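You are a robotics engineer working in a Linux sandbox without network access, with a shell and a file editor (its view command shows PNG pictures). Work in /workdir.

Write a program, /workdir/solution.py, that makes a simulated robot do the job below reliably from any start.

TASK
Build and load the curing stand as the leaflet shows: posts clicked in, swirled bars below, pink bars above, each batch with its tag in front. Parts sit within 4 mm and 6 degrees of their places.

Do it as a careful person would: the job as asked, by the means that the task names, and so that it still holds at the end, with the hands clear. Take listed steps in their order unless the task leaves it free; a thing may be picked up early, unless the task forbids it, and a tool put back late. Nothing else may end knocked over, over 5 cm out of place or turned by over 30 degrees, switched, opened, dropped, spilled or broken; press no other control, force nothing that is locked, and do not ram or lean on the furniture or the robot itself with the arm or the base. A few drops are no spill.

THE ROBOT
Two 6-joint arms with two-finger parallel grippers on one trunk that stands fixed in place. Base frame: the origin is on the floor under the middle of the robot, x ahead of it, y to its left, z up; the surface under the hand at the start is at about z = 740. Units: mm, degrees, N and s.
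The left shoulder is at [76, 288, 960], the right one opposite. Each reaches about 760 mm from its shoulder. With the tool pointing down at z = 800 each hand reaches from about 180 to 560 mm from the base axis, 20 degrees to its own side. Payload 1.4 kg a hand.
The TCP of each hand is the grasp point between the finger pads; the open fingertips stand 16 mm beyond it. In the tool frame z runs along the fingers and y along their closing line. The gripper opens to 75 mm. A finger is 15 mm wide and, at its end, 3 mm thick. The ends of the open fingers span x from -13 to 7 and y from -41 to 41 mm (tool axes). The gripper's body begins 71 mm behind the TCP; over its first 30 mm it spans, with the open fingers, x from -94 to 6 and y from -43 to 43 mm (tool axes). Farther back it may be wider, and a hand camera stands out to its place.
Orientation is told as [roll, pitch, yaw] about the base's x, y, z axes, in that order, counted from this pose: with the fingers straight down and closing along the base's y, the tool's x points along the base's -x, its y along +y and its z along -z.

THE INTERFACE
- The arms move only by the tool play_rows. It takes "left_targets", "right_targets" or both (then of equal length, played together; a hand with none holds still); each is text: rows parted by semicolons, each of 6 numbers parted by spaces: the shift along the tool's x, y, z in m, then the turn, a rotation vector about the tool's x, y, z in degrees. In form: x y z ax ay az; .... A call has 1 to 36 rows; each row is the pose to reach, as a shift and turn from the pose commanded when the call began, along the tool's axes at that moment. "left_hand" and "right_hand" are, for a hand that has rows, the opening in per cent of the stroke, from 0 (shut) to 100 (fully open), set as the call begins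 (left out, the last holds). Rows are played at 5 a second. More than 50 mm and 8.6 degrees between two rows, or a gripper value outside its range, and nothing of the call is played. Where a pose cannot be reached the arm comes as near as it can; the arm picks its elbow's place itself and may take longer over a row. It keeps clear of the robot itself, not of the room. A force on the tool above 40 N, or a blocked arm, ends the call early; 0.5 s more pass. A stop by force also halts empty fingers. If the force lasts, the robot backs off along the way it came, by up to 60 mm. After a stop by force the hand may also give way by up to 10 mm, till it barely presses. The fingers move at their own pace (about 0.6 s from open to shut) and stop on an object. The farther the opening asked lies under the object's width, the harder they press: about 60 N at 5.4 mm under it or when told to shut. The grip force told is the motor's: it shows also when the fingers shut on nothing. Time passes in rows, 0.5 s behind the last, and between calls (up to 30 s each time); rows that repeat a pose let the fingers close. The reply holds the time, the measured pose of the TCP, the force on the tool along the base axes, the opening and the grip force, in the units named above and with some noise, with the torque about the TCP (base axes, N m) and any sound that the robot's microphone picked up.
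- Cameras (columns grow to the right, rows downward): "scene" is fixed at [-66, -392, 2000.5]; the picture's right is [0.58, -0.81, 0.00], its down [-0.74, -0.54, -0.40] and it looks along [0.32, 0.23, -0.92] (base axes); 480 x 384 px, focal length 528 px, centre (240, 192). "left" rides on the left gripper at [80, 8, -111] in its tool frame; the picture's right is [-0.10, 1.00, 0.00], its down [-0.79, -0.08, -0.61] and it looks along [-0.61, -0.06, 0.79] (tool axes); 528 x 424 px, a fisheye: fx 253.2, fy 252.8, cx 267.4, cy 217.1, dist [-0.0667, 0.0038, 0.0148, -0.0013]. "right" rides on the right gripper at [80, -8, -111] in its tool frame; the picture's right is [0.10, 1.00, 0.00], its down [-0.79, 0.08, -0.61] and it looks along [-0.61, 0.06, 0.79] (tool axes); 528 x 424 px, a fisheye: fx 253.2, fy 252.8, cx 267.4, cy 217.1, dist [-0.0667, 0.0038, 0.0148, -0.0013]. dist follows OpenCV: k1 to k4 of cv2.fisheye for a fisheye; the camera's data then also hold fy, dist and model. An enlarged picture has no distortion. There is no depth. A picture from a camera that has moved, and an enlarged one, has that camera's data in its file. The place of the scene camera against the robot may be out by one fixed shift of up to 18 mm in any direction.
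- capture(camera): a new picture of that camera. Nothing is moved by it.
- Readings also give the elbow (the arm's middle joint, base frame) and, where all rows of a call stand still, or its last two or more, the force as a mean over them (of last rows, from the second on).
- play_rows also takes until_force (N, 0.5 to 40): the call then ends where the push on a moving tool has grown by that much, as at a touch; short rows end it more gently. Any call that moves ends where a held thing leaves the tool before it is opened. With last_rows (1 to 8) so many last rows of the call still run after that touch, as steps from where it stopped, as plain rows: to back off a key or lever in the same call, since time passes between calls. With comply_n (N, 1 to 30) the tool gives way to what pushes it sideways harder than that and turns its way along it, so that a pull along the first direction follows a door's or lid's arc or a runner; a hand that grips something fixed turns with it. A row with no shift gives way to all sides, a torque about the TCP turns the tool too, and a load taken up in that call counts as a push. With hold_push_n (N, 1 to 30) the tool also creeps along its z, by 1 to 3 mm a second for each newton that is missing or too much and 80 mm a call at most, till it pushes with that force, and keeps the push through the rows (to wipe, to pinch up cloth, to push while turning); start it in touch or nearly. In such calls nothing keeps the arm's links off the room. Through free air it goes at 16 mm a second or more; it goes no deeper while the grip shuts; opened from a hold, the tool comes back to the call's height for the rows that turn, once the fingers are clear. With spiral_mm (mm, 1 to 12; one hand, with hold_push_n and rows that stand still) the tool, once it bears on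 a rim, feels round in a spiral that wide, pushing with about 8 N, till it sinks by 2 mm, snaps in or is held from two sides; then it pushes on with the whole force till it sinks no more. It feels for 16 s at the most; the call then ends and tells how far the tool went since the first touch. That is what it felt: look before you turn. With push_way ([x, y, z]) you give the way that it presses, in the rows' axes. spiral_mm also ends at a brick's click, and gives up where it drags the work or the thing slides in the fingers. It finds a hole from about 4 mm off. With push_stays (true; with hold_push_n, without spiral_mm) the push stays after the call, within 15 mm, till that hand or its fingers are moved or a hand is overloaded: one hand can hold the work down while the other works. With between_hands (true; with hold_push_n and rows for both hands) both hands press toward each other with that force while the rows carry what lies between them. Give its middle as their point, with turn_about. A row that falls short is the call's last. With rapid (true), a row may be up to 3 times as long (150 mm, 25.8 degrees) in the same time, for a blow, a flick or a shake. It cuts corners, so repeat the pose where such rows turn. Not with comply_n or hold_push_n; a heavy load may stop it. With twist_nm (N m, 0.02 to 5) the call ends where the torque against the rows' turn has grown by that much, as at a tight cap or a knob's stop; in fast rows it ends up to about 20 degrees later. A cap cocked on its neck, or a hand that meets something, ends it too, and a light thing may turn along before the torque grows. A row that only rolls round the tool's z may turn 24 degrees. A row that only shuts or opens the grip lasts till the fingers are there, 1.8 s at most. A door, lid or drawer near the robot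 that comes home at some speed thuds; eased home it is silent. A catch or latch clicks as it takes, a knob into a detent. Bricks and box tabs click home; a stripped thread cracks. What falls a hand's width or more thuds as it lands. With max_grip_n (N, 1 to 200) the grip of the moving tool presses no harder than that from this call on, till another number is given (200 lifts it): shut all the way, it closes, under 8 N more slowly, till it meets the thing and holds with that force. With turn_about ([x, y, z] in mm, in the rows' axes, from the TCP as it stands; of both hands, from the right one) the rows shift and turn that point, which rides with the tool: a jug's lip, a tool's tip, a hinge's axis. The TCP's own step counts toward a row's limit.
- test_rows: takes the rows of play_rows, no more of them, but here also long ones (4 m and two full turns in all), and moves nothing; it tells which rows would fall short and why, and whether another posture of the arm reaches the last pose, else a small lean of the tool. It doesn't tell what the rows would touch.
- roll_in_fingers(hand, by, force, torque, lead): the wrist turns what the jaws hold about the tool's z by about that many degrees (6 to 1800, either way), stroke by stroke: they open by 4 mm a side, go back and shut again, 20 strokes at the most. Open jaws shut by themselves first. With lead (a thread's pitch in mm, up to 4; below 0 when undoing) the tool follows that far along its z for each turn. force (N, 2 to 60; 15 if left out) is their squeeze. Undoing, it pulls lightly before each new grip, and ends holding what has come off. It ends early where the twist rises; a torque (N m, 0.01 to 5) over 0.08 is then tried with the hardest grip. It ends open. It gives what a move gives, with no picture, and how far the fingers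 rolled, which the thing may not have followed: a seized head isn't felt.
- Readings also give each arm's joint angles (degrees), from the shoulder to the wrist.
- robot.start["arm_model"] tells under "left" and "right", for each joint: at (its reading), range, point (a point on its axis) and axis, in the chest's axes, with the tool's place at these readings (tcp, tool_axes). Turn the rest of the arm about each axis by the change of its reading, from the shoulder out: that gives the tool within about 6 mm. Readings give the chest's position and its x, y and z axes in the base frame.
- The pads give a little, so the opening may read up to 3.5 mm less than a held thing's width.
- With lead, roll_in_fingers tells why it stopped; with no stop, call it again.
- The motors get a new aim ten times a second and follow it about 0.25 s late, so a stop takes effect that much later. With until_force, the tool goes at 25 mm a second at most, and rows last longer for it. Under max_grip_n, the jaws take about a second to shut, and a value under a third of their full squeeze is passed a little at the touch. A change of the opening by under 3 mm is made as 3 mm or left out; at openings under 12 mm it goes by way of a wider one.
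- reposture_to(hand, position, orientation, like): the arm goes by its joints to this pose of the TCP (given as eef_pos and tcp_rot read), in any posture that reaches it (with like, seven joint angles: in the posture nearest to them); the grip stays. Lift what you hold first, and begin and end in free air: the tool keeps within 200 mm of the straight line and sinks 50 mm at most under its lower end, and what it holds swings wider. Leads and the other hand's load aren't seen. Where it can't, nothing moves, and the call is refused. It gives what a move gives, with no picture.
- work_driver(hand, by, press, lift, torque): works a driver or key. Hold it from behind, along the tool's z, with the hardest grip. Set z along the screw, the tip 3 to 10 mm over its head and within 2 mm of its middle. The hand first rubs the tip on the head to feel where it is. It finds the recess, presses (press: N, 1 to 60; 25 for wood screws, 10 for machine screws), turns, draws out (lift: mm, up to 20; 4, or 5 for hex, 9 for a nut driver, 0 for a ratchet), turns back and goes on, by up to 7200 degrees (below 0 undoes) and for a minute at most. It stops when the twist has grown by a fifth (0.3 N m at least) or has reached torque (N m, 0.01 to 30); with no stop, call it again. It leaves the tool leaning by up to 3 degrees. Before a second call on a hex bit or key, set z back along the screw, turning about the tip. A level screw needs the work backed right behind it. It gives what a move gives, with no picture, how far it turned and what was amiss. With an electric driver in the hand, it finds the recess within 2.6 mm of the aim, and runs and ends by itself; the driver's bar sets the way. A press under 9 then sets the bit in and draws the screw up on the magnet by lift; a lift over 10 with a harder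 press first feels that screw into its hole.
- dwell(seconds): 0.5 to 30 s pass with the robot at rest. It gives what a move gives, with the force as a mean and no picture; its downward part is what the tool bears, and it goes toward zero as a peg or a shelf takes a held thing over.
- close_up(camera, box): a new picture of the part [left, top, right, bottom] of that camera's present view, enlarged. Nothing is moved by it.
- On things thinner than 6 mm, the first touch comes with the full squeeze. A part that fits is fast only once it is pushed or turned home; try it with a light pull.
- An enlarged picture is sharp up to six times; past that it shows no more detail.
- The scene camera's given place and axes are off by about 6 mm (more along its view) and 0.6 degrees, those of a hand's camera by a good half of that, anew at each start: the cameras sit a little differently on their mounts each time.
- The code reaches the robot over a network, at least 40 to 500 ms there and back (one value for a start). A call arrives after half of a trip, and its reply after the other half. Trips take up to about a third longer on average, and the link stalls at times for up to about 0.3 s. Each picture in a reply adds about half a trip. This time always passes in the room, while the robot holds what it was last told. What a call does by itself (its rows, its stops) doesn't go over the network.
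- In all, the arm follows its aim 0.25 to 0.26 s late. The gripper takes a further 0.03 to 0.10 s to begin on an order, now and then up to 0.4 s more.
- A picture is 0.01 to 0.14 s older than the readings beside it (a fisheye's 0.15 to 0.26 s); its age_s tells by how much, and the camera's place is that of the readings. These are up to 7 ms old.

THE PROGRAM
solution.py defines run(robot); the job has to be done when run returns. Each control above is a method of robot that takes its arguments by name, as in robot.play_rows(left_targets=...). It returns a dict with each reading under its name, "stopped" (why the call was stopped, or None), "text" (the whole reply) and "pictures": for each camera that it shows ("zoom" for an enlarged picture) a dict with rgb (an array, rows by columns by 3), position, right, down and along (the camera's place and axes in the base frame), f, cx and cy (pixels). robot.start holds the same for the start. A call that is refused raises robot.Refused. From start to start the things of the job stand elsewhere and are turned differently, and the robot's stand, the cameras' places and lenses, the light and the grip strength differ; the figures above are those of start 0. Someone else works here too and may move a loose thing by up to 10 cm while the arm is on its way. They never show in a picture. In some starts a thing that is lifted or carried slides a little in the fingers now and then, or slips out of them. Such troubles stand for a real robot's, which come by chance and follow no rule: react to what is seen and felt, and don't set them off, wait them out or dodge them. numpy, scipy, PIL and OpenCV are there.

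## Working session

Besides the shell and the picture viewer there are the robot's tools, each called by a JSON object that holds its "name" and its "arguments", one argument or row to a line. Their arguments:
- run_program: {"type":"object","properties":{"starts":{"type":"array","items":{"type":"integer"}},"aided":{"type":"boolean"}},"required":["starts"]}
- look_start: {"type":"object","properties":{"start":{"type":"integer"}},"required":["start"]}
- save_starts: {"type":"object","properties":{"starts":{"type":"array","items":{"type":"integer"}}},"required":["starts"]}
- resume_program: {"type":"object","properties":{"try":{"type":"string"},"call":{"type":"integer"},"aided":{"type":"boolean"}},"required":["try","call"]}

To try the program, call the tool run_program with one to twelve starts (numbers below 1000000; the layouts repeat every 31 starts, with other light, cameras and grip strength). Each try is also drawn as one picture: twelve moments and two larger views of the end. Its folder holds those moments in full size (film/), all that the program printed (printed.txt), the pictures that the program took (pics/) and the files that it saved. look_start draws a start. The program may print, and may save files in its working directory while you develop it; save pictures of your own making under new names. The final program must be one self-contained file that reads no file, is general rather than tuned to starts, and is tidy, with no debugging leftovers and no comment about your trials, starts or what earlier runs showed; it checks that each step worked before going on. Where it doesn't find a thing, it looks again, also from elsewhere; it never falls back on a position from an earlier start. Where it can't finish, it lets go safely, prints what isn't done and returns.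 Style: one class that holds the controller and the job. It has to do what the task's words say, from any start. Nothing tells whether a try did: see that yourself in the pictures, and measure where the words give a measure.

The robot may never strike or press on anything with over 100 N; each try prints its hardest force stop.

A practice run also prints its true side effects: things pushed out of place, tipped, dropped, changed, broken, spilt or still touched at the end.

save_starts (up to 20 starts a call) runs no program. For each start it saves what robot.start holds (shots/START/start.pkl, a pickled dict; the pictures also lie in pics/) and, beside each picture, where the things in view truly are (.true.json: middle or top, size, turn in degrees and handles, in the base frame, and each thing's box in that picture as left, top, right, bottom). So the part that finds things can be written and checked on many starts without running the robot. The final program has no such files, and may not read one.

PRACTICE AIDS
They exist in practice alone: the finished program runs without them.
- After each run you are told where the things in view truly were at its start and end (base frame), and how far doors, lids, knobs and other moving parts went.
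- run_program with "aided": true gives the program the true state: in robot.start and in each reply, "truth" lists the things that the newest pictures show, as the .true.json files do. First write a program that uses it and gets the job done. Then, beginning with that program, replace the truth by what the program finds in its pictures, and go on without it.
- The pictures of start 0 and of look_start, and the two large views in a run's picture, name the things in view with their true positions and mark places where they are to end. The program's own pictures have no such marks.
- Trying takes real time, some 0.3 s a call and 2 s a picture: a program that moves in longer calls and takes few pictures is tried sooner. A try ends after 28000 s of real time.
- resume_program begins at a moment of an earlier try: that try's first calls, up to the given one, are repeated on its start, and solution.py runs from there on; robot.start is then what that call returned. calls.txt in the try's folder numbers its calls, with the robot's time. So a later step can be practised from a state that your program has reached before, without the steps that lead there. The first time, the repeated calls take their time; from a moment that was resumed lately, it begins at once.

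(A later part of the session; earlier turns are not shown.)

```bash
cd /workdir && cat parts/a_geometry.py parts/b_models.py
```

```text
"""Builds and loads the soap curing stand in the leaflet's order.

The hand cameras fit outline models of the parts.  A Kalman filter learns from these fits how far
each arm truly is from its readings, and every part is steered to its seat by sight.
Units are mm, degrees and N; poses are 4 x 4 matrices in the base frame.
"""
import re
from collections import Counter
from contextlib import suppress
from functools import lru_cache
from itertools import islice, product
from types import SimpleNamespace as Bag

import cv2
import numpy as np
from scipy.spatial.transform import Rotation

TABLE = 740.0
SIDE = {'left': 1, 'right': -1}
DOWN = np.diag([-1.0, 1.0, -1.0])
JOINT_LOW, JOINT_HIGH = np.array([-120, -60, 30, -86, -84, -115]), np.array([120, 110, 165, 86, 84, 115])


# ---------------------------------------------------------------- poses and arm geometry

def rx(a):
    c, s = np.cos(np.radians(a)), np.sin(np.radians(a))
    return np.array([[1, 0, 0], [0, c, -s], [0, s, c]])


def ry(a):
    c, s = np.cos(np.radians(a)), np.sin(np.radians(a))
    return np.array([[c, 0, s], [0, 1, 0], [-s, 0, c]])


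def rz(a):
    c, s = np.cos(np.radians(a)), np.sin(np.radians(a))
    return np.array([[c, -s, 0], [s, c, 0], [0, 0, 1]])


def pose(p=(0, 0, 0), R=np.eye(3)):
    T = np.eye(4)
    T[:3, :3], T[:3, 3] = R, p
    return T


def inv(T):
    return pose(-T[:3, :3].T @ T[:3, 3], T[:3, :3].T)


def apply(T, points):
    return np.asarray(points, float) @ T[:3, :3].T + T[:3, 3]


def nudged(T, step):
    """T shifted, and turned about its own origin, by a step given in the outer frame's axes."""
    return pose(T[:3, 3] + step[:3], Rotation.from_rotvec(step[3:], degrees=True).as_matrix() @ T[:3, :3])


def offset(A, B):
    """The step that nudges A to B."""
    return np.r_[B[:3, 3] - A[:3, 3], Rotation.from_matrix(B[:3, :3] @ A[:3, :3].T).as_rotvec(degrees=True)]


def riding(arm):
    """The matrix that turns a body's step into the step of a point at arm from its origin."""
    rows = np.eye(6)
    rows[:3, 3:] = np.radians(np.cross(arm, np.eye(3)))
    return rows


def raised(T, height):
    return pose((0, 0, height)) @ T


def heading(T):
    return np.degrees(np.arctan2(T[1, 0], T[0, 0]))


def unit(v):
    return v / (np.linalg.norm(v, axis=-1, keepdims=True) + 1e-12)


def tool_turn(yaw=0.0, tilt=0.0):
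    """Fingers down, then swung ahead by tilt about their closing line, then turned by yaw."""
    return rz(yaw) @ ry(-tilt) @ DOWN


def shoulder(hand):
    return np.array([60.0, 300.0 * SIDE[hand], 960.0])


def chain(hand, q):
    """The tool's pose and the Jacobian (mm and degrees per degree) at the six joint angles q."""
    A = rz(q[0])
    B = A @ ry(q[1])
    C = B @ ry(q[2] - 90)
    D = C @ ry(q[3] - 90)
    R = D @ rx(q[4]) @ rz(q[5]) @ DOWN
    links = [shoulder(hand), A @ [20, 0, 0], B @ [0, 0, 264], C @ [245, 0, 60], D @ [0, 0, -74], np.zeros(3)]
    points = np.cumsum(links, 0)
    tcp = points[-1] + R @ [44, 0, 166.3]
    axes = np.array([A[:, 2], A[:, 1], A[:, 1], A[:, 1], D[:, 0], -R[:, 2]])
    return pose(tcp, R), np.c_[np.radians(np.cross(axes, tcp - points)), axes].T


def joints(hand, T, least_bend=0.0):
    """The joint angles that bring the tool to T, or as near as an arm with that bend at the elbow comes."""
    R = T[:3, :3]
    wrist = T[:3, 3] - R @ [44, 0, 166.3] - shoulder(hand)
    swing = np.degrees(np.arctan2(wrist[1], wrist[0]))
    M = rz(-swing) @ R @ DOWN
    pitch = np.degrees(np.arctan2(M[0, 2], M[2, 2]))
    v = rz(-swing) @ wrist + ry(pitch) @ [0, 0, 74] - [20, 0, 0]
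    upper, fore = 264.0, np.hypot(245, 60)
    bend = np.arccos(np.clip((v[0] ** 2 + v[2] ** 2 - upper ** 2 - fore ** 2) / (2 * upper * fore), -1, 1))
    bend = max(bend, np.radians(least_bend))
    lift = np.degrees(np.arctan2(v[0], v[2]) - np.arctan2(fore * np.sin(bend), upper + fore * np.cos(bend)))
    elbow = np.degrees(bend + np.arctan2(60, 245))
    return np.array([swing, lift, elbow, pitch + 180 - lift - elbow,
                     np.degrees(np.arcsin(-M[1, 2])), np.degrees(np.arctan2(M[1, 0], M[1, 1]))])


def friction(q):
    """Degrees by which each joint trails its command; the shoulder's share grows with its load."""
    reach = 20 + 264 * np.sin(np.radians(q[1])) + 252 * np.sin(np.radians(q[1] + q[2] - 14))
    return np.array([0.36, 0.25 + 0.0026 * reach, 0.9, 0.78, 0.68, 0.6])


def joint_margin(q):
    """Degrees left to the nearest end of a joint's useful range; those of a nearly straight elbow count half."""
    return min(((q - JOINT_LOW) / [1, 1, 2, 1, 1, 1]).min(), (JOINT_HIGH - q).min())


# ---------------------------------------------------------------- shapes of the parts

# Weights under which an outline is a step down from inside to outside: for red, green, blue and for a step of any colour.
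WOOD, DARK_WOOD, PINK = (1.2, 0.3, -1.0, 0), (1.0, -0.9, -0.6, 0), (1.0, -2.0, 1.0, 0.35)
BRIGHT, DARK, ANY = (0.4, 0.4, 0.2, 0), (-0.4, -0.4, -0.2, 0), (0, 0, 0, 1.0)

# A shelf's origin is under the middle of its frame; y runs along it and the tag holder is at -x.
SHELF_TOP, POCKET_FLOOR = 17.0, 8.0
POCKETS = 48.0 * (np.arange(6) - 2.5)
HOLES = [(44.0 * i, 156.0 * j) for i in (1, -1) for j in (1, -1)]
SLOT_X, SLOT_FLOOR = -65.5, 5.0
# Bars, tags and the rack have their origin in the middle; half sizes:
BAR, TAG, RACK = np.array([41.5, 14.0, 30.0]), np.array([1.5, 25.0, 18.0]), np.array([20.0, 170.0, 9.0])
RACK_POSTS, RACK_TAGS = (-75.0, -25.0, 25.0, 75.0), (-135.0, 135.0)
# A post's origin is the middle of its lower shoulder.
POST_RADIUS, POST_BODY, PEG_RADIUS, TIP_RADIUS, PEG_UP, PEG_DOWN = 8.0, 86.0, 4.0, 3.4, 23.5, 11.0


def inside(points, T, boxes, grow=0.0):
    """Which points lie in one of the boxes of a body at T."""
    local = apply(inv(T), points)[:, None]
    return ((local > boxes[:, 0] - grow) & (local < boxes[:, 1] + grow)).all(2).any(1)


def solids(bodies):
    """The boxes of bodies, each given as (pose, boxes), by their middles, axes and half sizes."""
    rows = [(apply(T, (low + high) / 2), T[:3, :3], (high - low) / 2) for T, boxes in bodies for low, high in boxes]
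    return tuple(map(np.array, zip(*rows)))


def gap(points, obstacles, enough=20.0):
    """How far the points stay from the solids; below zero inside one."""
    middles, axes, halves = obstacles
    span = np.einsum('nij,nj->ni', np.abs(axes), halves) + enough
    near = ((middles + span > points.min(0)) & (middles - span < points.max(0))).all(1)
    if not near.any():
        return enough
    points = points[points[:, 2] < (middles + span)[near, 2].max()]
    beyond = np.abs((points - middles[near, None]) @ axes[near]) - halves[near, None]
    return np.maximum(np.maximum(beyond[..., 0], beyond[..., 1]), beyond[..., 2]).min(initial=enough)


def lattice(low, high, step):
    axes = [np.linspace(a, b, int(np.ceil((b - a) / step)) + 1) for a, b in zip(low, high)]
    return np.stack(np.meshgrid(*axes, indexing='ij'), -1).reshape(-1, 3)


def skin(low, high, step):
    points = lattice(low, high, step)
    return points[(np.isclose(points, low) | np.isclose(points, high)).any(1)]


def line(a, b, outward, colour, step=4.0):
    """Outline samples, a row each: point, tangent, outward direction, colour weights."""
    a, b = np.array(a, float), np.array(b, float)
    n = max(1, round(np.linalg.norm(b - a) / step))
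    points = a + ((np.arange(n) + 0.5) / n)[:, None] * (b - a)
    return np.c_[points, np.tile(np.r_[unit(b - a), outward, colour], (n, 1))]


def arc(centre, radius, angles, sense, colour):
    out = np.c_[np.cos(np.radians(angles)), np.sin(np.radians(angles)), 0 * angles]
    return np.c_[centre + radius * out, np.cross([0, 0, 1], out), sense * out, np.tile(colour, (len(out), 1))]


def shelf_outline(green):
    top, rows = SHELF_TOP, []
    for s in (-1, 1):
        rows += [line((57, 2 * s, top), (57, 168 * s, top), (1, 0, 0), WOOD),
                 line((-57, 36 * s, top), (-57, 168 * s, top), (-1, 0, 0), WOOD),
                 line((-72, 33 * s, top), (-59, 33 * s, top), (0, s, 0), WOOD),
                 line((-74, 0, top), (-74, 31 * s, top), (-1, 0, 0), WOOD),
                 line((SLOT_X + 2.15 * s, -24, top), (SLOT_X + 2.15 * s, 24, top), (-s, 0, 0), WOOD)]
        for a, b in ((-54, -34), (34, 54)) if green else ((-54, 54),):
            rows.append(line((a, 170 * s, top), (b, 170 * s, top), (0, s, 0), WOOD))
        if not green:
            rows.append(line((-41, 136 * s, top), (41, 136 * s, top), (0, -s, 0), WOOD))
        for y in POCKETS:
            rows.append(line((44 * s, y - 13, top), (44 * s, y + 13, top), (-s, 0, 0), WOOD))
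            rows += [line((23 * s + 6 * t, y - 10, 8), (23 * s + 6 * t, y + 10, 8), (t, 0, 0), WOOD) for t in (-1, 1)]
        for k, (a, b) in product(range(-2, 3), ((-41, -33), (-12, 12), (33, 41))):
            rows.append(line((a, 48 * k + 8 * s, 16.7), (b, 48 * k + 8 * s, 16.7), (0, s, 0), WOOD))
    rows += [arc((x, y, top), 4.8 if green else 4.4, np.arange(0.0, 360, 20), -1, WOOD) for x, y in HOLES]
    return np.vstack(rows)


def box_outline(half, eye, colour, crease, step, inset):
    """The edges of a box that show from eye, inset for their rounding; a crease steps down from the top to the side."""
    rows = []
    for along, si, sj in product(range(3), (-1, 1), (-1, 1)):
        i, j = [k for k in range(3) if k != along]
        ni, nj, t = si * np.eye(3)[i], sj * np.eye(3)[j], np.eye(3)[along]
        middle = (ni + nj) * (half - inset)
        facing = unit(eye - middle) @ np.c_[ni, nj]
        spacing = step / max(np.linalg.norm(np.cross(t, unit(eye - middle))), 0.15)
        ends = middle - t * max(half[along] - 2, 0.5), middle + t * max(half[along] - 2, 0.5)
        if facing.min() < 0 < facing.max():
            rows.append(line(*ends, ni + nj, colour, spacing))
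        elif facing.min() > 0.1 and crease is not None and j == 2:
            rows.append(line(*ends, ni - nj, crease, spacing))
    return np.vstack(rows)


def post_outline(eye):
    """Both shoulders, the sides, the flat end of the lower peg and the round end of the upper one."""
    toward, ball = np.degrees(np.arctan2(eye[1], eye[0])), np.array([0, 0, POST_BODY + PEG_UP - TIP_RADIUS])
    rows = [arc((0, 0, z), radius, toward + np.arange(-60.0, 61, 10), 1, ANY) for z, radius in ((0, POST_RADIUS), (-PEG_DOWN, PEG_RADIUS))]
    for s in (-1, 1):
        rows.append(arc((0, 0, POST_BODY), POST_RADIUS, toward + s * np.arange(130.0, 149, 3), 1, DARK))
        for radius, a, b in ((POST_RADIUS, 2, POST_BODY - 2), (PEG_RADIUS, -PEG_DOWN, -PEG_DOWN + 5), (TIP_RADIUS, POST_BODY + 6, ball[2])):
            out = rz(toward + s * np.degrees(np.arccos(min(1.0, radius / np.hypot(*eye[:2])))))[:, 0]
            rows.append(line(radius * out + [0, 0, a], radius * out + [0, 0, b], out, ANY, 2.5))
    facing = rz(toward) @ ry(np.degrees(np.arccos(unit(eye - ball)[2])))
    return np.vstack(rows + [placed(pose(ball, facing), arc(0, TIP_RADIUS, np.arange(120.0, 241, 7.5), 1, DARK))])


def finger_outline(opening):
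    rows, y = [], opening / 2
    for s in (-1, 1):
        rows += [line((6.0, s * (y + 2.45), 12), (6.3, s * (y + 6.5), -12), (0, s, 0), DARK, 1.5),
                 line((7.0, s * (y + 9.5), -22), (7.0, s * (y + 17.9), -42), (0, s, 0), DARK, 2),
                 line((-14.6, s * y, 6), (-30.4, s * y, -18), (0, -s, 0), DARK, 1.5),
                 line((4.4, s * (y + 0.7), 16), (4.4, s * (y + 2.0), 16), (0, 0, 1), DARK, 0.25)]
    return np.vstack(rows)


def hand_boxes(opening):
    """The gripper and its camera as boxes (low corner, high corner) in the tool frame."""
    steps = ((16, 0, -16, 4.5), (0, -16, -28, 7), (-16, -38, -45, 16), (-38, -50, -65, 22), (-50, -70, -94, 22))
    boxes = [((back, min(s * opening / 2, s * (opening / 2 + thick)), rear),
              (7, max(s * opening / 2, s * (opening / 2 + thick)), front))
             for front, rear, back, thick in steps for s in (-1, 1)]
    return np.array(boxes + [((-94, -45, -220), (7, 45, -60))], float)


@lru_cache(maxsize=64)
def hand_points(opening):
    """Points on the skin of the gripper, its camera and the wrist, in the tool frame."""
    points = [skin((-94, -45, -100), (7, 45, -66), 15), skin((-80, -36, -230), (-8, 36, -110), 40),
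              skin((66, -24, -130), (98, 24, -101), 13), skin((10, -15, -140), (60, 15, -110), 15)]
    for z, s in product((16, 8, 0, -10, -20, -30, -40, -50, -58), (-1, 1)):
        back = np.interp(-z, (-16, 38, 53, 58), (-9, -45, -70, -94))
        thick = np.interp(-z, (-16, 14, 50), (2.5, 6.8, 24.5))
        points += [lattice((back, s * y, z), (4.5 if z > 12 else 7, s * y, z), 10) for y in (opening / 2, opening / 2 + thick)]
    return np.vstack(points)


PAD = np.array([-5.0, 0.0, 6.0])        # the middle of the finger pads in the tool frame
# The trunk and the shoulders, which the arms keep out of by their readings.
ROBOT = solids([(np.eye(4), np.array([((-300, -440, 0), (165, 440, 857)), ((-50, 230, 856), (126, 370, 1060)),
                                      ((-50, -370, 856), (126, -230, 1060))], float))])
SHELF_BOXES = np.array(
    [((50.5 * s - 6.5, -136, 0), (50.5 * s + 6.5, 136, 17)) for s in (-1, 1)]
    + [((-57, 153 * s - 17, 0), (57, 153 * s + 17, 17)) for s in (-1, 1)]
    + [((23 * s - 6, -136, 0), (23 * s + 6, 136, 8)) for s in (-1, 1)]
    + [((-44, 48 * k - 8, 8), (44, 48 * k + 8, 16.7)) for k in range(-2, 3)] + [((-74, -33, 0), (-57, 33, 17))], float)
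SHELF_OUTLINE = {'bottom shelf': shelf_outline(False), 'green shelf': shelf_outline(True)}
BOXES = {'bottom shelf': SHELF_BOXES, 'green shelf': SHELF_BOXES, 'rack': np.array([(-RACK, RACK)]),
         'swirled bar': np.array([(-BAR, BAR)]), 'pink bar': np.array([(-BAR, BAR)]),
         'swirl tag': np.array([(-TAG, TAG)]), 'rose tag': np.array([(-TAG, TAG)]),
         'post': np.array([((-7, -7, 0), (7, 7, POST_BODY)), ((-3, -3, -PEG_DOWN), (3, 3, POST_BODY + PEG_UP))], float)}
# For finding a way a post counts as thick up to its tip, so that it cannot slip between the hand's points.
HULLS = {**BOXES, 'post': np.array([((-7.5, -7.5, 0), (7.5, 7.5, POST_BODY + PEG_UP))])}


def outline(kind, eye, enlarged=False):
    """The outline samples of a part as seen from eye, both in its own frame; a tag's crease shows only when enlarged."""
    if kind in SHELF_OUTLINE:
        return SHELF_OUTLINE[kind]
    if kind == 'post':
        return post_outline(eye)
    crease = ANY if enlarged else None
    return box_outline(BOXES[kind][0, 1], eye, *{
        'rack': (DARK_WOOD, None, 4, 0.15), 'pink bar': (PINK, BRIGHT, 3, 0.25), 'swirled bar': (ANY, ANY, 3, 0.3),
        'rose tag': (PINK, crease, 2, 0.15), 'swirl tag': (ANY, crease, 2, 0.15)}[kind])


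def crosses(points, eye, boxes, grow, start=0.0):
    """Which sight lines from the points to the eye run through a box, from start mm along them on."""
    way = eye - points
    length = np.linalg.norm(way, axis=1)
    way = way / length[:, None]
    way[np.abs(way) < 1e-9] = 1e-9
    hit = np.zeros(len(points), bool)
    for low, high in boxes:
        a, b = (low - grow - points) / way, (high + grow - points) / way
        enter, leave = np.minimum(a, b).max(1), np.maximum(a, b).min(1)
        hit |= (enter < leave) & (leave > start) & (enter < length)
    return hit


# ---------------------------------------------------------------- pictures

def project(lens, X):
    """Pixels of points given in the camera's frame."""
    x, y, z = X[..., 0], X[..., 1], X[..., 2]
    if lens.get('model') == 'fisheye':
        radius = np.hypot(x, y) + 1e-9
        angle = np.arctan2(radius, z)
        scale = angle * np.polyval(np.r_[lens['dist'][::-1], 1.0], angle ** 2) / radius
    else:
        scale = 1 / np.maximum(z, 1e-3)
    return np.stack([lens['cx'] + lens['f'] * x * scale, lens['cy'] + lens.get('fy', lens['f']) * y * scale], -1) - 0.5


def sample(image, pixels):
    pixels = np.clip(pixels, -1, 2000).astype(np.float32)
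    return cv2.remap(image, pixels[..., 0], pixels[..., 1], cv2.INTER_LINEAR, borderMode=cv2.BORDER_REPLICATE)


def pixels_of(view, points):
    return project(view.lens, apply(inv(view.tool @ view.mount), points))


def in_picture(view, points):
    X = apply(inv(view.tool @ view.mount), points)
    uv = project(view.lens, X)
    height, width = view.image.shape[:2]
    return (uv > 3).all(1) & (uv < [width - 4, height - 4]).all(1) & (unit(X)[:, 2] > np.cos(np.radians(61)))


def edge_steps(view, rows, reach):
    """Scans across each outline sample (base frame), reach pixels either way at every half pixel.

    Returns the colour steps met, and how each sample's place on its scan changes with its place in space."""
    X = rows[:, :3]
    uv = pixels_of(view, X)
    slope = np.stack([pixels_of(view, X + d) - uv for d in 0.01 * np.eye(3)], 1) / 0.01
    tangent = unit(np.einsum('nk,nkp->np', rows[:, 3:6], slope))
    normal = np.c_[-tangent[:, 1], tangent[:, 0]]
    normal *= np.where(np.einsum('nk,nkp,np->n', rows[:, 6:9], slope, normal) < 0, -1, 1)[:, None]
    across = uv[:, None] + np.arange(-reach - 1, reach + 1.01, 0.5)[None, :, None] * normal[:, None]
    profile = sum(sample(view.image, across + k * tangent[:, None]) for k in (-1, 0, 1)) / 3
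    drop = profile[:, :-2] - profile[:, 2:]
    any_step = np.sqrt((drop ** 2).mean(2) + 1.5 * (drop[..., 0] - drop[..., 2]) ** 2)
    return np.einsum('nsc,nc->ns', np.dstack([drop, any_step]), rows[:, 9:]), np.einsum('nkp,np->nk', slope, normal)


def peaks(steps):
    inner = steps[:, 1:-1]
    return np.where((inner >= steps[:, :-2]) & (inner >= steps[:, 2:]), np.maximum(inner, 0), 0)


def nearest_edges(steps):
    """How many pixels each sample lies outside its edge, and a weight for that finding."""
    peak, n = peaks(steps), np.arange(len(steps))
    reach = (peak.shape[1] - 1) / 4
    s = np.linspace(-reach, reach, peak.shape[1])
    best = np.argmax(np.sqrt(peak) * np.exp(-0.4 * (s / reach) ** 2), 1)
    before, here, after = (steps[n, best + k] for k in range(3))
    error = -s[best] - 0.5 * np.clip(0.5 * (before - after) / np.minimum(before - 2 * here + after, -1e-6), -1, 1)
    return error, np.clip((peak[n, best] - 3) / 6, 0, 1) / (1 + (3 * error / reach) ** 2)


def consensus(steps, J, cov):
    """The change, of those that cov allows, which lays most samples on edges; J gives pixels per change."""
    steps, J = steps[::len(J) // 300 + 1], J[::len(J) // 300 + 1]
    peak = peaks(steps)
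    peak = np.pad(peak / (peak + 10), ((0, 0), (8, 8))).astype(np.float32)
    chance, root, n = np.random.default_rng(0), np.linalg.cholesky(cov), np.arange(len(J))
    best = np.zeros((1, len(cov)))
    for scale, blur, count in ((1.5, 5, 1500), (0.5, 4, 60), (0.25, 3, 40), (0.1, 2, 30), (0.04, 1.5, 20)):
        s = np.arange(-12, 13)
        merit = np.max([np.roll(peak, k, 1) * w for k, w in zip(s, np.exp(-0.5 * (s / blur) ** 2))], 0)
        trials = np.r_[best, best.repeat(count, 0) + scale * chance.standard_normal((count * len(best), len(cov)))]
        place = np.clip(np.round(2 * trials @ (J @ root).T).astype(int) + peak.shape[1] // 2, 0, peak.shape[1] - 1)
        score = merit[n, place].mean(1) - 0.002 * (trials ** 2).sum(1)
        best = trials[np.argsort(-score)[:16]]
    return root @ best[0]


def improvement(steps, J, prior, so_far):
    """One robust Gauss-Newton step, and the covariance that it leaves."""
    error, weight = nearest_edges(steps)
    cov = np.linalg.inv(prior + J.T @ (J * weight[:, None]))
    return -cov @ (prior @ so_far + J.T @ (weight * error)), cov


def borne_out(steps):
    """How well each sample has an edge within about a pixel, from 0 to 1."""
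    peak = peaks(steps)
    s = (np.arange(peak.shape[1]) - peak.shape[1] // 2) / 2
    return (np.clip((peak - 3) / 6, 0, 1) * np.clip(2 - np.abs(s), 0, 1)).max(1)


def lever(points, origin, gradient):
    """The gradient with respect to a step (shift and turn) of the body that carries the points."""
    return np.c_[gradient, np.radians(np.cross(points - origin, gradient))]


def placed(T, rows):
    R = T[:3, :3].T
    return np.c_[apply(T, rows[:, :3]), rows[:, 3:6] @ R, rows[:, 6:9] @ R, rows[:, 9:]]


def softened(rgb):
    return cv2.GaussianBlur(rgb.astype(np.float32), (0, 0), 0.6)


def white_balance(rgb):
    """The gains under which the grey of table and floor reads 128."""
    dots = softened(rgb)[::4, ::4].reshape(-1, 3)
    dots = dots[(dots.mean(1) > 75) & (dots.max(1) < 250)]
    grey = np.median(dots, 0)
    for _ in range(3):
        tint = np.ptp(np.log(np.maximum(dots, 1) / grey), axis=1)
        grey = np.median(dots[tint < np.median(tint)], 0)
    return (128 / grey).astype(np.float32)


def unlike_table(colours):
    """From 0 for the table's plain grey to 1 for what is coloured, dark or white."""
    light = colours.mean(-1)
    return np.clip(np.max([np.ptp(colours, axis=-1) / (0.12 * light.clip(20)) - 0.5, (85 - light) / 20, (light - 185) / 20], 0), 0, 1)


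def soap_kind(colours):
    """Which soap has a top face of these colours, if any."""
    if len(colours) < 20:
        return None
    if (colours @ PINK[:3] > 0.07 * colours.mean(1)).mean() > 0.7:
        return 'pink bar'
    if (colours @ [1, 0, -1] > 20).mean() > 0.35 and colours.mean(1).std() > 18:
        return 'swirled bar'
    return None
```

```bash
cd /workdir && cat parts/c_seeing.py
```

```text
# ---------------------------------------------------------------- the controller and the job

# What the filter holds for an arm: joint offsets, their change with reach and height, a shift of the
# shoulder, a turn of the tool, and a rest that holds only near the latest picture.
ARM_SPREAD = np.r_[0.7, [2.0] * 5, [0.3] * 6, 2, 2, 3, [0.3] * 3, [1.3] * 3, [0.3] * 3]
ARM_STATES = len(ARM_SPREAD)
ASTRAY = np.array([7, 7, 5, 0.5, 0.5, 0.5])             # how far a stretched or hindered arm may be off besides
LYING = np.array([1, 1, 0.003, 0.001, 0.001, 0.2])      # relative freedom of a thing on a level support
MAP_STEP = 2.0
STIFFNESS = np.array([80, 80, 80, 12, 12, 12])          # of the joints, in N m per radian
PULSE_GAIN = 0.6        # a pulse moves a joint by this share of what it asks beyond the friction
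LOST_AIM = np.diag(np.array([3, 3, 3, 0.7, 0.7, 0.7]) ** 2)     # doubt about the commanded pose at the start or after a stop
REACHES = (22, 5, 4, 3, 2, 2, 2)        # pixels scanned in the rounds of a fit; the first is a rough search

REST = {hand: pose((300, 420 * SIDE[hand], 970), DOWN) for hand in SIDE}
# How a part is handled: its width between the fingers, its weight, the grip's height in its frame and force, how far
# the fingers rise to clear it, how deep it sits, how far its underside lies below its origin, the room wanted round the
# fingers, the miss allowed over its seat, how far it may be off when seen anew where it stood and in the fingers,
# how far it draws back toward the shoulder as it lands, the steps in which its seat is sought, and whether its seat is so narrow that it takes enlarged pictures.
BAR_STYLE = Bag(width=28, weight=1.3, height=13, force=30, clear=42, depth=9, foot=BAR[2], room=4,
                slack=np.array([0.9, 0.7, 2.5, 1.5, 1.2, 0.6]), spread=np.array([2.5, 2.5, 0.75, 0.25, 0.25, 2]),
                play=np.array([2, 0.4, 3, 0.4, 2.5, 0.4]), ahead=1.8, stride=(2.0, 1.2), narrow=False)
TAG_STYLE = Bag(width=50, weight=0, height=13, force=15, clear=34, depth=12, foot=TAG[2], room=2.5,
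                slack=np.array([0.3, 0.35, 2.5, 1.5, 1.5, 0.5]), spread=np.array([1.5, 1.5, 0.3, 0.3, 2, 1.5]),
                play=np.array([0.03, 0.4, 3, 1.5, 2.5, 0.4]), ahead=0.5, stride=(0.35, 0.5), narrow=True)
FACE_STYLE = Bag(**{**vars(TAG_STYLE), 'width': 3, 'force': 10, 'room': 4})      # a tag held by its faces, not by its edges
STYLES = {'swirled bar': BAR_STYLE, 'pink bar': BAR_STYLE, 'swirl tag': TAG_STYLE, 'rose tag': TAG_STYLE,
          'post': Bag(width=16, weight=0.15, height=POST_BODY - 18, force=200, clear=60, depth=PEG_DOWN, foot=PEG_DOWN, room=4,
                      slack=np.array([0.6, 0.5, 2.5, 1.5, 1.5, 4]), spread=np.array([1.5, 1.5, 0.2, 0.1, 0.1, 0.01]),
                      play=np.array([0.03, 0.4, 3, 0.3, 0.25, 0.01]), ahead=0, stride=(0.7, 0.9), narrow=True),
          'green shelf': Bag(width=16, weight=2.0, height=14, force=200, clear=30, depth=PEG_UP, foot=0, room=1.5,
                             slack=np.array([0.45, 0.45, 2.5, 0.6, 1.2, 0.2]), spread=None,
                             play=np.array([2, 0.5, 2.5, 1, 2.5, 0.5]), ahead=0, stride=(0.6, 0.8), narrow=False)}
# The share of its outline that has to be borne out for a part to count as seen.
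PROOF = {'swirled bar': 0.7, 'pink bar': 0.66, 'swirl tag': 0.7, 'rose tag': 0.66, 'post': 0.55, 'green shelf': 0.66}
PARTS = {'swirled bar': 6, 'swirl tag': 1, 'post': 4, 'green shelf': 1, 'pink bar': 6, 'rose tag': 1}
BATCH = {'left': 'swirled bar', 'right': 'pink bar'}
OPENINGS = np.array([8, 10, 13, 16, 20, 24])            # beyond a part's width
GRASP_SLACK = np.array([1.0, 1.0, 2.0, 1.5, 1.5, 1.2])
POST_LEAN, POST_SHORT = 15.0, 0.8       # a post lands leaning ahead by this angle, this far short of the hole's middle
SEARCH = np.array([(0, 0), (1, 0), (-1, 0), (2, 0), (-2, 0), (0, 1), (0, -1), (1, -1), (-1, 1), (1, 1), (-1, -1), (0, 0)])
CAGE = 7.0              # an opening within which a tag is free but cannot topple
HOVER = 4.0             # height over a seat's mouth at which a part is lined up


class Trouble(Exception):
    """A step did not work out; missing is the part, if any, that has to be looked for."""

    def __init__(self, message, missing=None):
        super().__init__(message)
        self.missing = missing


class Job:
    def __init__(self, robot):
        self.robot, self.reply = robot, robot.start
        self.aim = {hand: self.reading(hand) for hand in SIDE}
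        self.nominal_mount = {hand: inv(self.reading(hand)) @ self.camera_pose(robot.start['pictures'][hand])
                              for hand in SIDE}
        self.mount = dict(self.nominal_mount)
        self.last_look = dict(self.aim)
        self.aim_doubt = {hand: LOST_AIM for hand in SIDE}
        self.stickiness = {hand: np.array([0.2, 0.05, 0, 0, 0, 0.05]) for hand in SIDE}
        self.parts, self.task = [], Bag(hand='right')
        self.bottom, self.green, self.rack = self.marks = [
            self.new_part(kind) for kind in ('bottom shelf', 'green shelf', 'rack')]
        self.table = Bag(T=None, number=len(self.marks))
        self.cov = np.diag(np.r_[ARM_SPREAD, ARM_SPREAD, np.zeros(6 * len(self.marks) + 6)] ** 2)
        self.state = np.zeros(len(self.cov))
        self.keep_out = [(np.eye(4), np.array([((0, -2000, 0), (2000, 2000, TABLE - 1))]))]

    def new_part(self, kind, T=None):
        """T is the part's pose, grip its pose in the hand that holds it, seat its pose on the base that carries it.

        Its origin is the base and seat that it was taken from; failed lists the grasps that did not work."""
        self.parts.append(Bag(kind=kind, style=STYLES.get(kind), T=T, hand=None, grip=None, base=None, seat=None,
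                              origin=None, stripes=None, failed=[], done=False, number=len(self.parts)))
        return self.parts[-1]

    # ------------------------------------------------------------ where the hands truly are

    def reading(self, hand):
        turn = Rotation.from_euler('xyz', self.reply[hand + '_tcp_rot'], degrees=True).as_matrix()
        return pose(self.reply[hand + '_eef_pos'], turn @ DOWN)

    def angles(self, hand):
        swing, lift, _, elbow, pitch, sway, roll = self.reply[hand + '_joint angles']
        return np.array([-SIDE[hand] * swing, lift, elbow, pitch, SIDE[hand] * (sway - 90), SIDE[hand] * roll])

    def opening(self, hand):
        return self.reply[hand + '_opening']

    @staticmethod
    def camera_pose(picture):
        u, _, vt = np.linalg.svd(np.c_[picture['right'], picture['down'], picture['along']])
        return pose(picture['position'], u @ vt)

    def arm_states(self, hand):
        return np.arange(ARM_STATES) + ARM_STATES * (hand == 'right')

    def mark_states(self, mark):
        return np.arange(6) + 2 * ARM_STATES + 6 * mark.number

    def error_rows(self, hand, read):
        """The matrix that turns the filter's state into the step from a read pose to the true one."""
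        J = chain(hand, joints(hand, read))[1]
        reach = (np.hypot(*(read[:2, 3] - shoulder(hand)[:2])) - 400) / 150
        rows = np.zeros((6, len(self.state)))
        rows[:, self.arm_states(hand)] = np.c_[J, J[:, 1:4] * reach, J[:, 1:4] * (read[2, 3] - 900) / 100,
                                               np.eye(6)[:, :3], np.eye(6)[:, 3:] @ read[:3, :3], np.eye(6)]
        return rows

    def true_pose(self, hand, read=None):
        read = self.reading(hand) if read is None else read
        return nudged(read, self.error_rows(hand, read) @ self.state)

    def read_pose(self, hand, T):
        """What the arm reads when the tool is truly at T."""
        read = T
        for _ in range(3):
            read = nudged(read, offset(self.true_pose(hand, read), T))
        return read

    def doubt(self, mark, spread, afresh=False):
        """Widens the filter's doubt about a landmark's pose; afresh drops all it knew of it."""
        k = self.mark_states(mark)
        if afresh:
            self.cov[k], self.cov[:, k] = 0, 0
        self.cov[k, k] += np.asarray(spread) ** 2

    def pin_table(self):
        """Gives the table the frame of the bottom shelf as it lies now, so that what is learnt later moves both alike."""
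        source = np.arange(len(self.state))
        source[self.mark_states(self.table)] = self.mark_states(self.bottom)
        self.table.T, self.cov = self.bottom.T, self.cov[np.ix_(source, source)]

    # ------------------------------------------------------------ seeing

    def view_from(self, hand, picture):
        gains = white_balance(picture['rgb'])
        return Bag(hand=hand, read=self.reading(hand), tool=self.true_pose(hand), mount=self.mount[hand], gains=gains,
                   opening=self.opening(hand), image=softened(picture['rgb']) * gains, lens=picture)

    def enlarged(self, view, point):
        """The view's surroundings of a point, three times as large."""
        u, v = (int(n) for n in np.clip(pixels_of(view, point), 88, np.array(view.image.shape[1::-1]) - 88))
        picture = self.robot.close_up(camera=view.hand, box=[u - 88, v - 88, u + 88, v + 88])['pictures']['zoom']
        mount = view.mount @ pose(R=(inv(self.camera_pose(view.lens)) @ self.camera_pose(picture))[:3, :3])
        return Bag(**{**vars(view), 'mount': mount, 'image': softened(picture['rgb']) * view.gains, 'lens': picture})

    def capture(self, hand):
        return self.view_from(hand, self.robot.capture(camera=hand)['pictures'][hand])

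    def look(self, hand):
        """A registered view; one that shows nothing as expected is taken again once the arm has had time to settle."""
        view = self.capture(hand)
        self.register(view)
        if max(view.support.values(), default=0) < 0.6:
            self.reply = self.robot.dwell(seconds=1)
            view = self.capture(hand)
            self.register(view)
        return view

    def calibrate(self, views):
        """Finds where a camera sits on its hand from the outline of the fingers."""
        nominal = mount = self.nominal_mount[views[0].hand]
        prior = np.diag(np.array([3, 2, 4, 0.25, 0.25, 0.25]) ** -2.0)
        for reach in (12, 9, 6, 3, 2, 2):
            bare = [Bag(image=view.image, lens=view.lens, tool=np.eye(4), mount=mount) for view in views]
            steps, J = map(np.concatenate, zip(*(self.scan(b, placed(inv(mount), finger_outline(view.opening)), mount, reach)
                                                 for b, view in zip(bare, views))))
            mount = nudged(mount, improvement(steps, -J, prior, offset(nominal, mount))[0])
        self.mount[views[0].hand] = mount
        for view in views:
            view.mount = mount

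    def pose_in(self, view, part):
        if part.hand is None:
            return part.T
        return (view.tool if part.hand == view.hand else self.true_pose(part.hand)) @ part.grip

    def clear_sight(self, view, points, own=None, behind=0.0):
        """Which points show in the view, not hidden by the hand or by a part other than own."""
        eye = (view.tool @ view.mount)[:3, 3]
        clear = in_picture(view, points)
        covers = [(view.tool, hand_boxes(view.opening), 1.5)]
        covers += [(self.pose_in(view, part), BOXES[part.kind], 1.5) for part in self.parts
                   if part is not own and part.T is not None and own is not False]
        for T, boxes, grow in covers:
            back = inv(T)
            clear[clear] = ~crosses(apply(back, points[clear]), apply(back, eye), boxes, grow, behind)
        return clear

    def showing(self, view, part, T):
        """The samples of a part's outline, in its own frame, that the view shows with the part at T."""
        eye = apply(inv(T), (view.tool @ view.mount)[:3, 3])
        rows = outline(part.kind, eye, view.lens.get('model') != 'fisheye')
        if part.stripes is not None:
            rows = np.r_[rows[np.abs(rows[:, 4]) < 0.5], part.stripes]
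        if part.kind != 'post':
            rows = rows[~crosses(rows[:, :3], eye, BOXES[part.kind], -0.5)]
        return rows[self.clear_sight(view, apply(T, rows[:, :3]), part, 3.0)]

    def find_foot(self, view, bar):
        """Corrects the grip of a bar that still stands on the table: its near end begins at the outermost edge."""
        T, (x, _, z) = view.tool @ bar.grip, BAR
        T[2, 3] = TABLE + np.abs(T[2, :3]) @ BAR
        steps, J = self.scan(self.enlarged(view, apply(T, (-x, 0, -z))), line((-x, -10, -z), (-x, 10, -z), (-1, 0, -1), ANY, 1), T, 27)
        peak = peaks(np.median(steps, 0)[None])[0]
        pixels = (np.nonzero(peak >= min(8, peak.max()))[0][-1] - len(peak) // 2) / 2
        shift = pixels / (J[:, :3].mean(0) @ T[:3, 0])
        self.note('foot', T[2, 3] - (view.tool @ bar.grip)[2, 3], shift)
        bar.grip = inv(view.tool) @ T @ pose((shift if abs(shift) < 5 else 0, 0, 0))

    def learn_stripes(self, view, bar):
        """Takes the stripes of a held bar as its outline, in place of the cross edges that they look like."""
        T, (x, _, z), rows = view.tool @ bar.grip, BAR, []
        for y, sense in product((-9, -3, 3, 9), (-1, 1)):
            rows += [line((-x, y, 2 - z), (-x, y, z - 3), (0, 0, sense), BRIGHT, 0.4), line((3 - x, y, z), (x - 3, y, z), (sense, 0, 0), BRIGHT, 0.5)]
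        rows = np.vstack(rows)
        rows[:, 3:6] = 0, 1, 0
        steps = self.scan(view, rows, T, 1)[0]
        rows = rows[(steps.argmax(1) == 3) & (steps[:, 3] > 8) & self.clear_sight(view, apply(T, rows[:, :3]), bar)]
        bar.stripes = rows if len(rows) > 20 else None

    @staticmethod
    def scan(view, rows, T, reach):
        """The colour steps across outline samples placed at T, and their pixels' gradients for a step of T."""
        rows = placed(T, rows)
        steps, gradient = edge_steps(view, rows, reach)
        return steps, lever(rows[:, :3], T[:3, 3], gradient)

    def fit(self, views, part, start, spread, pivot=None):
        """The part's pose by its outline, and the share of that outline which the pictures bear out.

        The spread tells how far it may be from start, along its own axes and turned about its origin or a pivot."""
        root = np.kron(np.eye(2), start[:3, :3]) * spread
        if pivot is not None:
            root[:3, 3:] = np.radians(np.cross(root[3:, 3:].T, start[:3, 3] - pivot)).T
        T, support, cov = start, 0.0, root @ root.T
        for k, reach in enumerate(REACHES):
            if k in (0, 1, 3):
                shown = [(view, rows) for view in views for rows in [self.showing(view, part, T)] if len(rows)]
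            if sum(len(rows) for _, rows in shown) < 12:
                return start, 0.0
            steps, J = map(np.concatenate, zip(*(self.scan(view, rows, T, reach) for view, rows in shown)))
            if k == 0:
                T = nudged(T, consensus(steps, J, cov))
            else:
                T = nudged(T, improvement(steps, J, np.linalg.inv(cov), offset(start, T))[0])
                support = borne_out(steps).mean()
        return T, support

    def top_view(self, view, grid):
        """The view laid onto a grid of points, and where the hand and the picture's rim leave it clear."""
        coarse = grid[::2, ::2]
        clear = self.clear_sight(view, coarse.reshape(-1, 3), False).reshape(coarse.shape[:2]).astype(np.uint8)
        return (cv2.GaussianBlur(sample(view.image, pixels_of(view, grid)), (0, 0), 0.6),
                cv2.erode(clear, None).repeat(2, 0).repeat(2, 1)[:len(grid), :grid.shape[1]])

    def search(self, views, kind, start, span, turns, count=1):
        """The likeliest poses of a level part within span (x, y) of start, by the outline of its top."""
        rows = placed(pose(R=start[:3, :3]), outline(kind, start[2, :3] * 1e5 + 1e-3))
        rows = rows[rows[:, 2] > rows[:, 2].max() - 2]
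        wooden = kind in SHELF_OUTLINE or kind == 'rack'
        radius = int(np.linalg.norm(rows[:, :2], axis=1).max() / MAP_STEP) + 5
        xs, ys = (np.arange(-n, n + 1) * MAP_STEP for n in np.array(span) // MAP_STEP + radius)
        grid = np.stack(np.meshgrid(xs, ys, [rows[:, 2].mean()], indexing='ij'), -1)[:, :, 0] + start[:3, 3]
        edges, seen, tint = 0, 1e-3, np.ones(grid.shape[:2])
        for view in views:
            top, clear = self.top_view(view, grid)
            slope = np.gradient(top, axis=0) + 1j * np.gradient(top, axis=1)
            if wooden:
                step = -slope @ rows[0, 9:12]
            else:
                step = (slope ** 2).mean(2) + 1.5 * (slope[..., 0] - slope[..., 2]) ** 2
                tint = np.minimum(tint, np.where(clear, unlike_table(top), 1))
            weight = clear * unit((view.tool @ view.mount)[:3, 3] - grid)[..., 2] ** 4
            edges, seen = edges + weight * step / (np.abs(step) + (12 if wooden else 30)), seen + weight
        edges, tint = edges / seen, cv2.morphologyEx(tint, cv2.MORPH_CLOSE, np.ones((5, 5)))
        field = cv2.GaussianBlur(np.dstack([edges.real, edges.imag, tint * (seen > 2e-3)]).astype(np.float32), (0, 0), 0.8)
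        scores = []
        for turn in turns:
            turned = placed(pose(R=rz(turn)), rows)
            out = unit(turned[:, 6:8])
            way = (out @ [1, 1j]) ** (1 if wooden else 2)
            kernel = np.zeros((2 * radius + 1, 2 * radius + 1, 3), np.float32)
            for shift, value in ((0, np.c_[way.real, way.imag, 0 * way.real]), (-3, [0, 0, 1.5 * (not wooden)]), (4, [0, 0, -1.5 * (not wooden)])):
                np.add.at(kernel, tuple(np.round((turned[:, :2] + shift * out).T / MAP_STEP).astype(int) + radius), value)
            scores.append(cv2.matchTemplate(field, kernel, cv2.TM_CCORR))
        best, which, poses = np.max(scores, 0), np.argmax(scores, 0), []
        for _ in range(count):
            i, j = np.unravel_index(best.argmax(), best.shape)
            poses.append(nudged(start, np.r_[xs[i + radius], ys[j + radius], 0, 0, 0, turns[which[i, j]]]))
            best[max(i - 4, 0):i + 5, max(j - 4, 0):j + 5] = -np.inf
        return poses

    def register(self, view, guesses=None):
        """Fits the landmarks in a view and updates the filter with them; says which bore the fit out."""
        hand, near = view.hand, self.arm_states(view.hand)[-6:]
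        keep = np.exp(-np.linalg.norm(offset(self.last_look[hand], view.read) * [1, 1, 1, 3, 3, 3]) / 120 - 0.03)
        self.last_look[hand] = view.read
        self.state[near] *= keep
        self.cov[near] *= keep
        self.cov[:, near] *= keep
        self.cov[near, near] += (1 - keep ** 2) * ARM_SPREAD[-6:] ** 2
        marks = [mark for mark in self.marks if mark.T is not None and mark.hand is None]
        for mark in marks:
            self.doubt(mark, (0.05 if mark is self.rack else 0.15) * LYING)
        match = self.agree(view, marks, guesses or {}, 0.3)
        if max(match.support, default=0) < 0.7 and not guesses:
            self.cov[near, near] += ASTRAY ** 2
            wide = self.agree(view, marks, {}, 0.85)
            if wide.marks:
                match = wide
            else:
                self.cov[near, near] -= ASTRAY ** 2
        if not match.marks:
            bars = [part for part in self.parts if part.base is self.table and part.T is not None and 'bar' in part.kind]
            bars.sort(key=lambda bar: -len(self.showing(view, bar, bar.T)))
            match = self.agree(view, bars[:3], {}, 0.55)
        gain = self.cov @ match.rows.T @ np.linalg.inv(match.before)
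        expected = self.true_pose(hand, view.read)
        self.state += gain @ match.step
        self.cov -= gain @ (match.before - match.after) @ gain.T
        for mark in self.marks + [self.table]:
            k = self.mark_states(mark)
            if mark.T is not None:
                mark.T, self.state[k] = nudged(mark.T, self.state[k]), 0
        self.carry_along()
        view.tool = nudged(view.read, offset(view.read, expected) + match.step[:6])
        view.support = {mark.kind: share for mark, share in zip(match.marks, match.support)}

    def carry_along(self):
        for part in self.parts[len(self.marks):]:
            if part.base is not None and part.T is not None:
                part.T = part.base.T @ part.seat

    def agree(self, view, marks, guesses, least):
        """Aligns the view with those of the parts that it bears out; a part that is no landmark counts as roughly known."""
        while True:
            G, noise = self.error_rows(view.hand, view.read), [0.15, 0.15, 0.15, 0.06, 0.06, 0.06]
            for mark in marks:
                if mark.number < len(self.marks):
                    G, noise = np.r_[G, np.eye(len(self.state))[self.mark_states(mark)]], noise + [0.05] * 3 + [0.02] * 3
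                else:
                    rows = riding(mark.T[:3, 3] - self.table.T[:3, 3]) @ np.eye(len(self.state))[self.mark_states(self.table)]
                    G, noise = np.r_[G, rows], noise + [2, 2, 0.2, 0.1, 0.1, 1]
            before = G @ self.cov @ G.T + np.diag(np.square(noise))
            step, after, support = self.align(view, marks, guesses, before)
            if min(support, default=1) >= least:
                return Bag(marks=marks, support=support, rows=G, step=step, before=before, after=after)
            marks = [mark for mark, share in zip(marks, support) if share >= least]

    def align(self, view, marks, guesses, before):
        """The steps of the tool and the landmarks that best explain a view, their covariance and support."""
        expected, prior = self.error_rows(view.hand, view.read) @ self.state, np.linalg.inv(before)
        step = np.concatenate([np.zeros(6)] + [offset(m.T, guesses.get(m.kind, m.T)) for m in marks])
        for k, reach in enumerate((9, 7, 5) + REACHES[1:] if guesses else REACHES):
            view.tool = nudged(view.read, expected + step[:6])
            poses = [nudged(mark.T, step[6 * i + 6:6 * i + 12]) for i, mark in enumerate(marks)]
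            if k in (0, 1, 3):
                shown = [self.showing(view, mark, T) for mark, T in zip(marks, poses)]
            used = [i for i, rows in enumerate(shown) if len(rows) >= 25]
            if not used:
                return 0 * step, before, [0.0] * len(marks)
            scans = [self.scan(view, shown[i], poses[i], reach) for i in used]
            steps, own = map(np.concatenate, zip(*scans))
            owner = np.repeat(used, [len(shown[i]) for i in used])
            arms = np.array([T[:3, 3] - view.tool[:3, 3] for T in poses])[owner]
            J = np.hstack([-own - np.c_[0 * arms, np.radians(np.cross(arms, own[:, :3]))]]
                          + [own * (owner == i)[:, None] for i in range(len(marks))])
            if reach == REACHES[0]:
                step = step + consensus(steps, J, before)
            else:
                change, after = improvement(steps, J, prior, step)
                step = step + change
        return step, after, [borne_out(steps)[owner == i].mean() if i in used else 0.0 for i in range(len(marks))]

    def colours(self, views, T, points):
        """The colours, from all views that show them, of points given in the frame T."""
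        points = apply(T, points)
        return np.concatenate([sample(v.image, pixels_of(v, points)[None])[0][self.clear_sight(v, points, False)]
                               for v in views])

    def find_shelves(self, view):
        """Poses for the shelves that a view shows well, told apart by their end blocks."""
        guesses = {}
        ends = [(x, y, SHELF_TOP) for x in range(-24, 25, 8) for y in (-158, -150, 150, 158)]
        for T in self.search([view], 'green shelf', pose((380, 0, TABLE)), (220, 260), np.arange(-21, 22, 3), 14):
            T, support = self.fit([view], self.green, T, [4, 4, 5, 2, 2, 1.5])
            dots = self.colours([view], T, ends)
            for kind, fits in (('green shelf', dots[:, 1] > dots[:, 0] + 12), ('bottom shelf', dots[:, 0] > dots[:, 2] + 45)):
                if len(dots) < 7 or support < 0.45 or fits.mean() < 0.75:
                    continue
                score = support * len(self.showing(view, self.green, T)) ** 0.5
                if score > guesses.get(kind, (0, None))[0]:
                    guesses[kind] = score, T
        return {kind: T for kind, (_, T) in guesses.items()}

    def adopt(self, view, guesses):
        """Registers a view from guessed poses; a landmark that is new or far from its place starts afresh."""
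        for mark in self.marks:
            if mark.kind in guesses:
                T = guesses[mark.kind]
                allowed = 8 + 4 * np.sqrt((lambda G: (G @ self.cov @ G.T).diagonal())(self.error_rows(view.hand, view.read))[:3].sum())
                if mark.T is None or np.linalg.norm(offset(mark.T, T)[:2]) > allowed:
                    mark.T = pose((*T[:2, 3], TABLE + (RACK[2] if mark is self.rack else 0)), rz(heading(T)))
                    self.doubt(mark, 50 * LYING, afresh=True)
        self.register(view, guesses)

    def find_rack(self, view):
        start = pose((*apply(self.bottom.T, (120, 0, 0))[:2], TABLE + RACK[2]))
        fits = [self.fit([view], self.rack, T, 9 * LYING) for T in self.search([view], 'rack', start, (70, 120), np.arange(-15, 16, 2), 4)]
        T, support = max(fits, key=lambda fit: fit[1])
        return {'rack': T} if support > 0.5 else {}

    def occupied(self, points, but=None):
        """Whether one of the points lies in a known part."""
        return any(inside(points, part.T, BOXES[part.kind]).any() for part in self.parts
                   if part is not but and part.T is not None and part.hand is None)

    def candidates(self, views, kind, start, span, spread):
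        """(support, kind, pose) of what is shaped like a bar or a tag near start and is no known part, best first."""
        half, found = BOXES[kind][0, 1], []
        body, top = lattice((8 - half).clip(None, 0), (half - 8).clip(0), 12), lattice((-35, -9, 30), (35, 9, 30), 6)

        def looks_like(T):
            return soap_kind(self.colours(views, T, top)) if 'bar' in kind else kind

        for T in self.search(views, kind, start, span, np.arange(-90, 90, 6), 100):
            if not self.occupied(apply(T, body)) and looks_like(T):
                T, support = self.fit(views, Bag(kind=looks_like(T), stripes=None), T, spread)
                if support > PROOF.get(looks_like(T), 1) + 0.08:
                    found.append((support, looks_like(T), T))
        return sorted(found, key=lambda item: -item[0])
```

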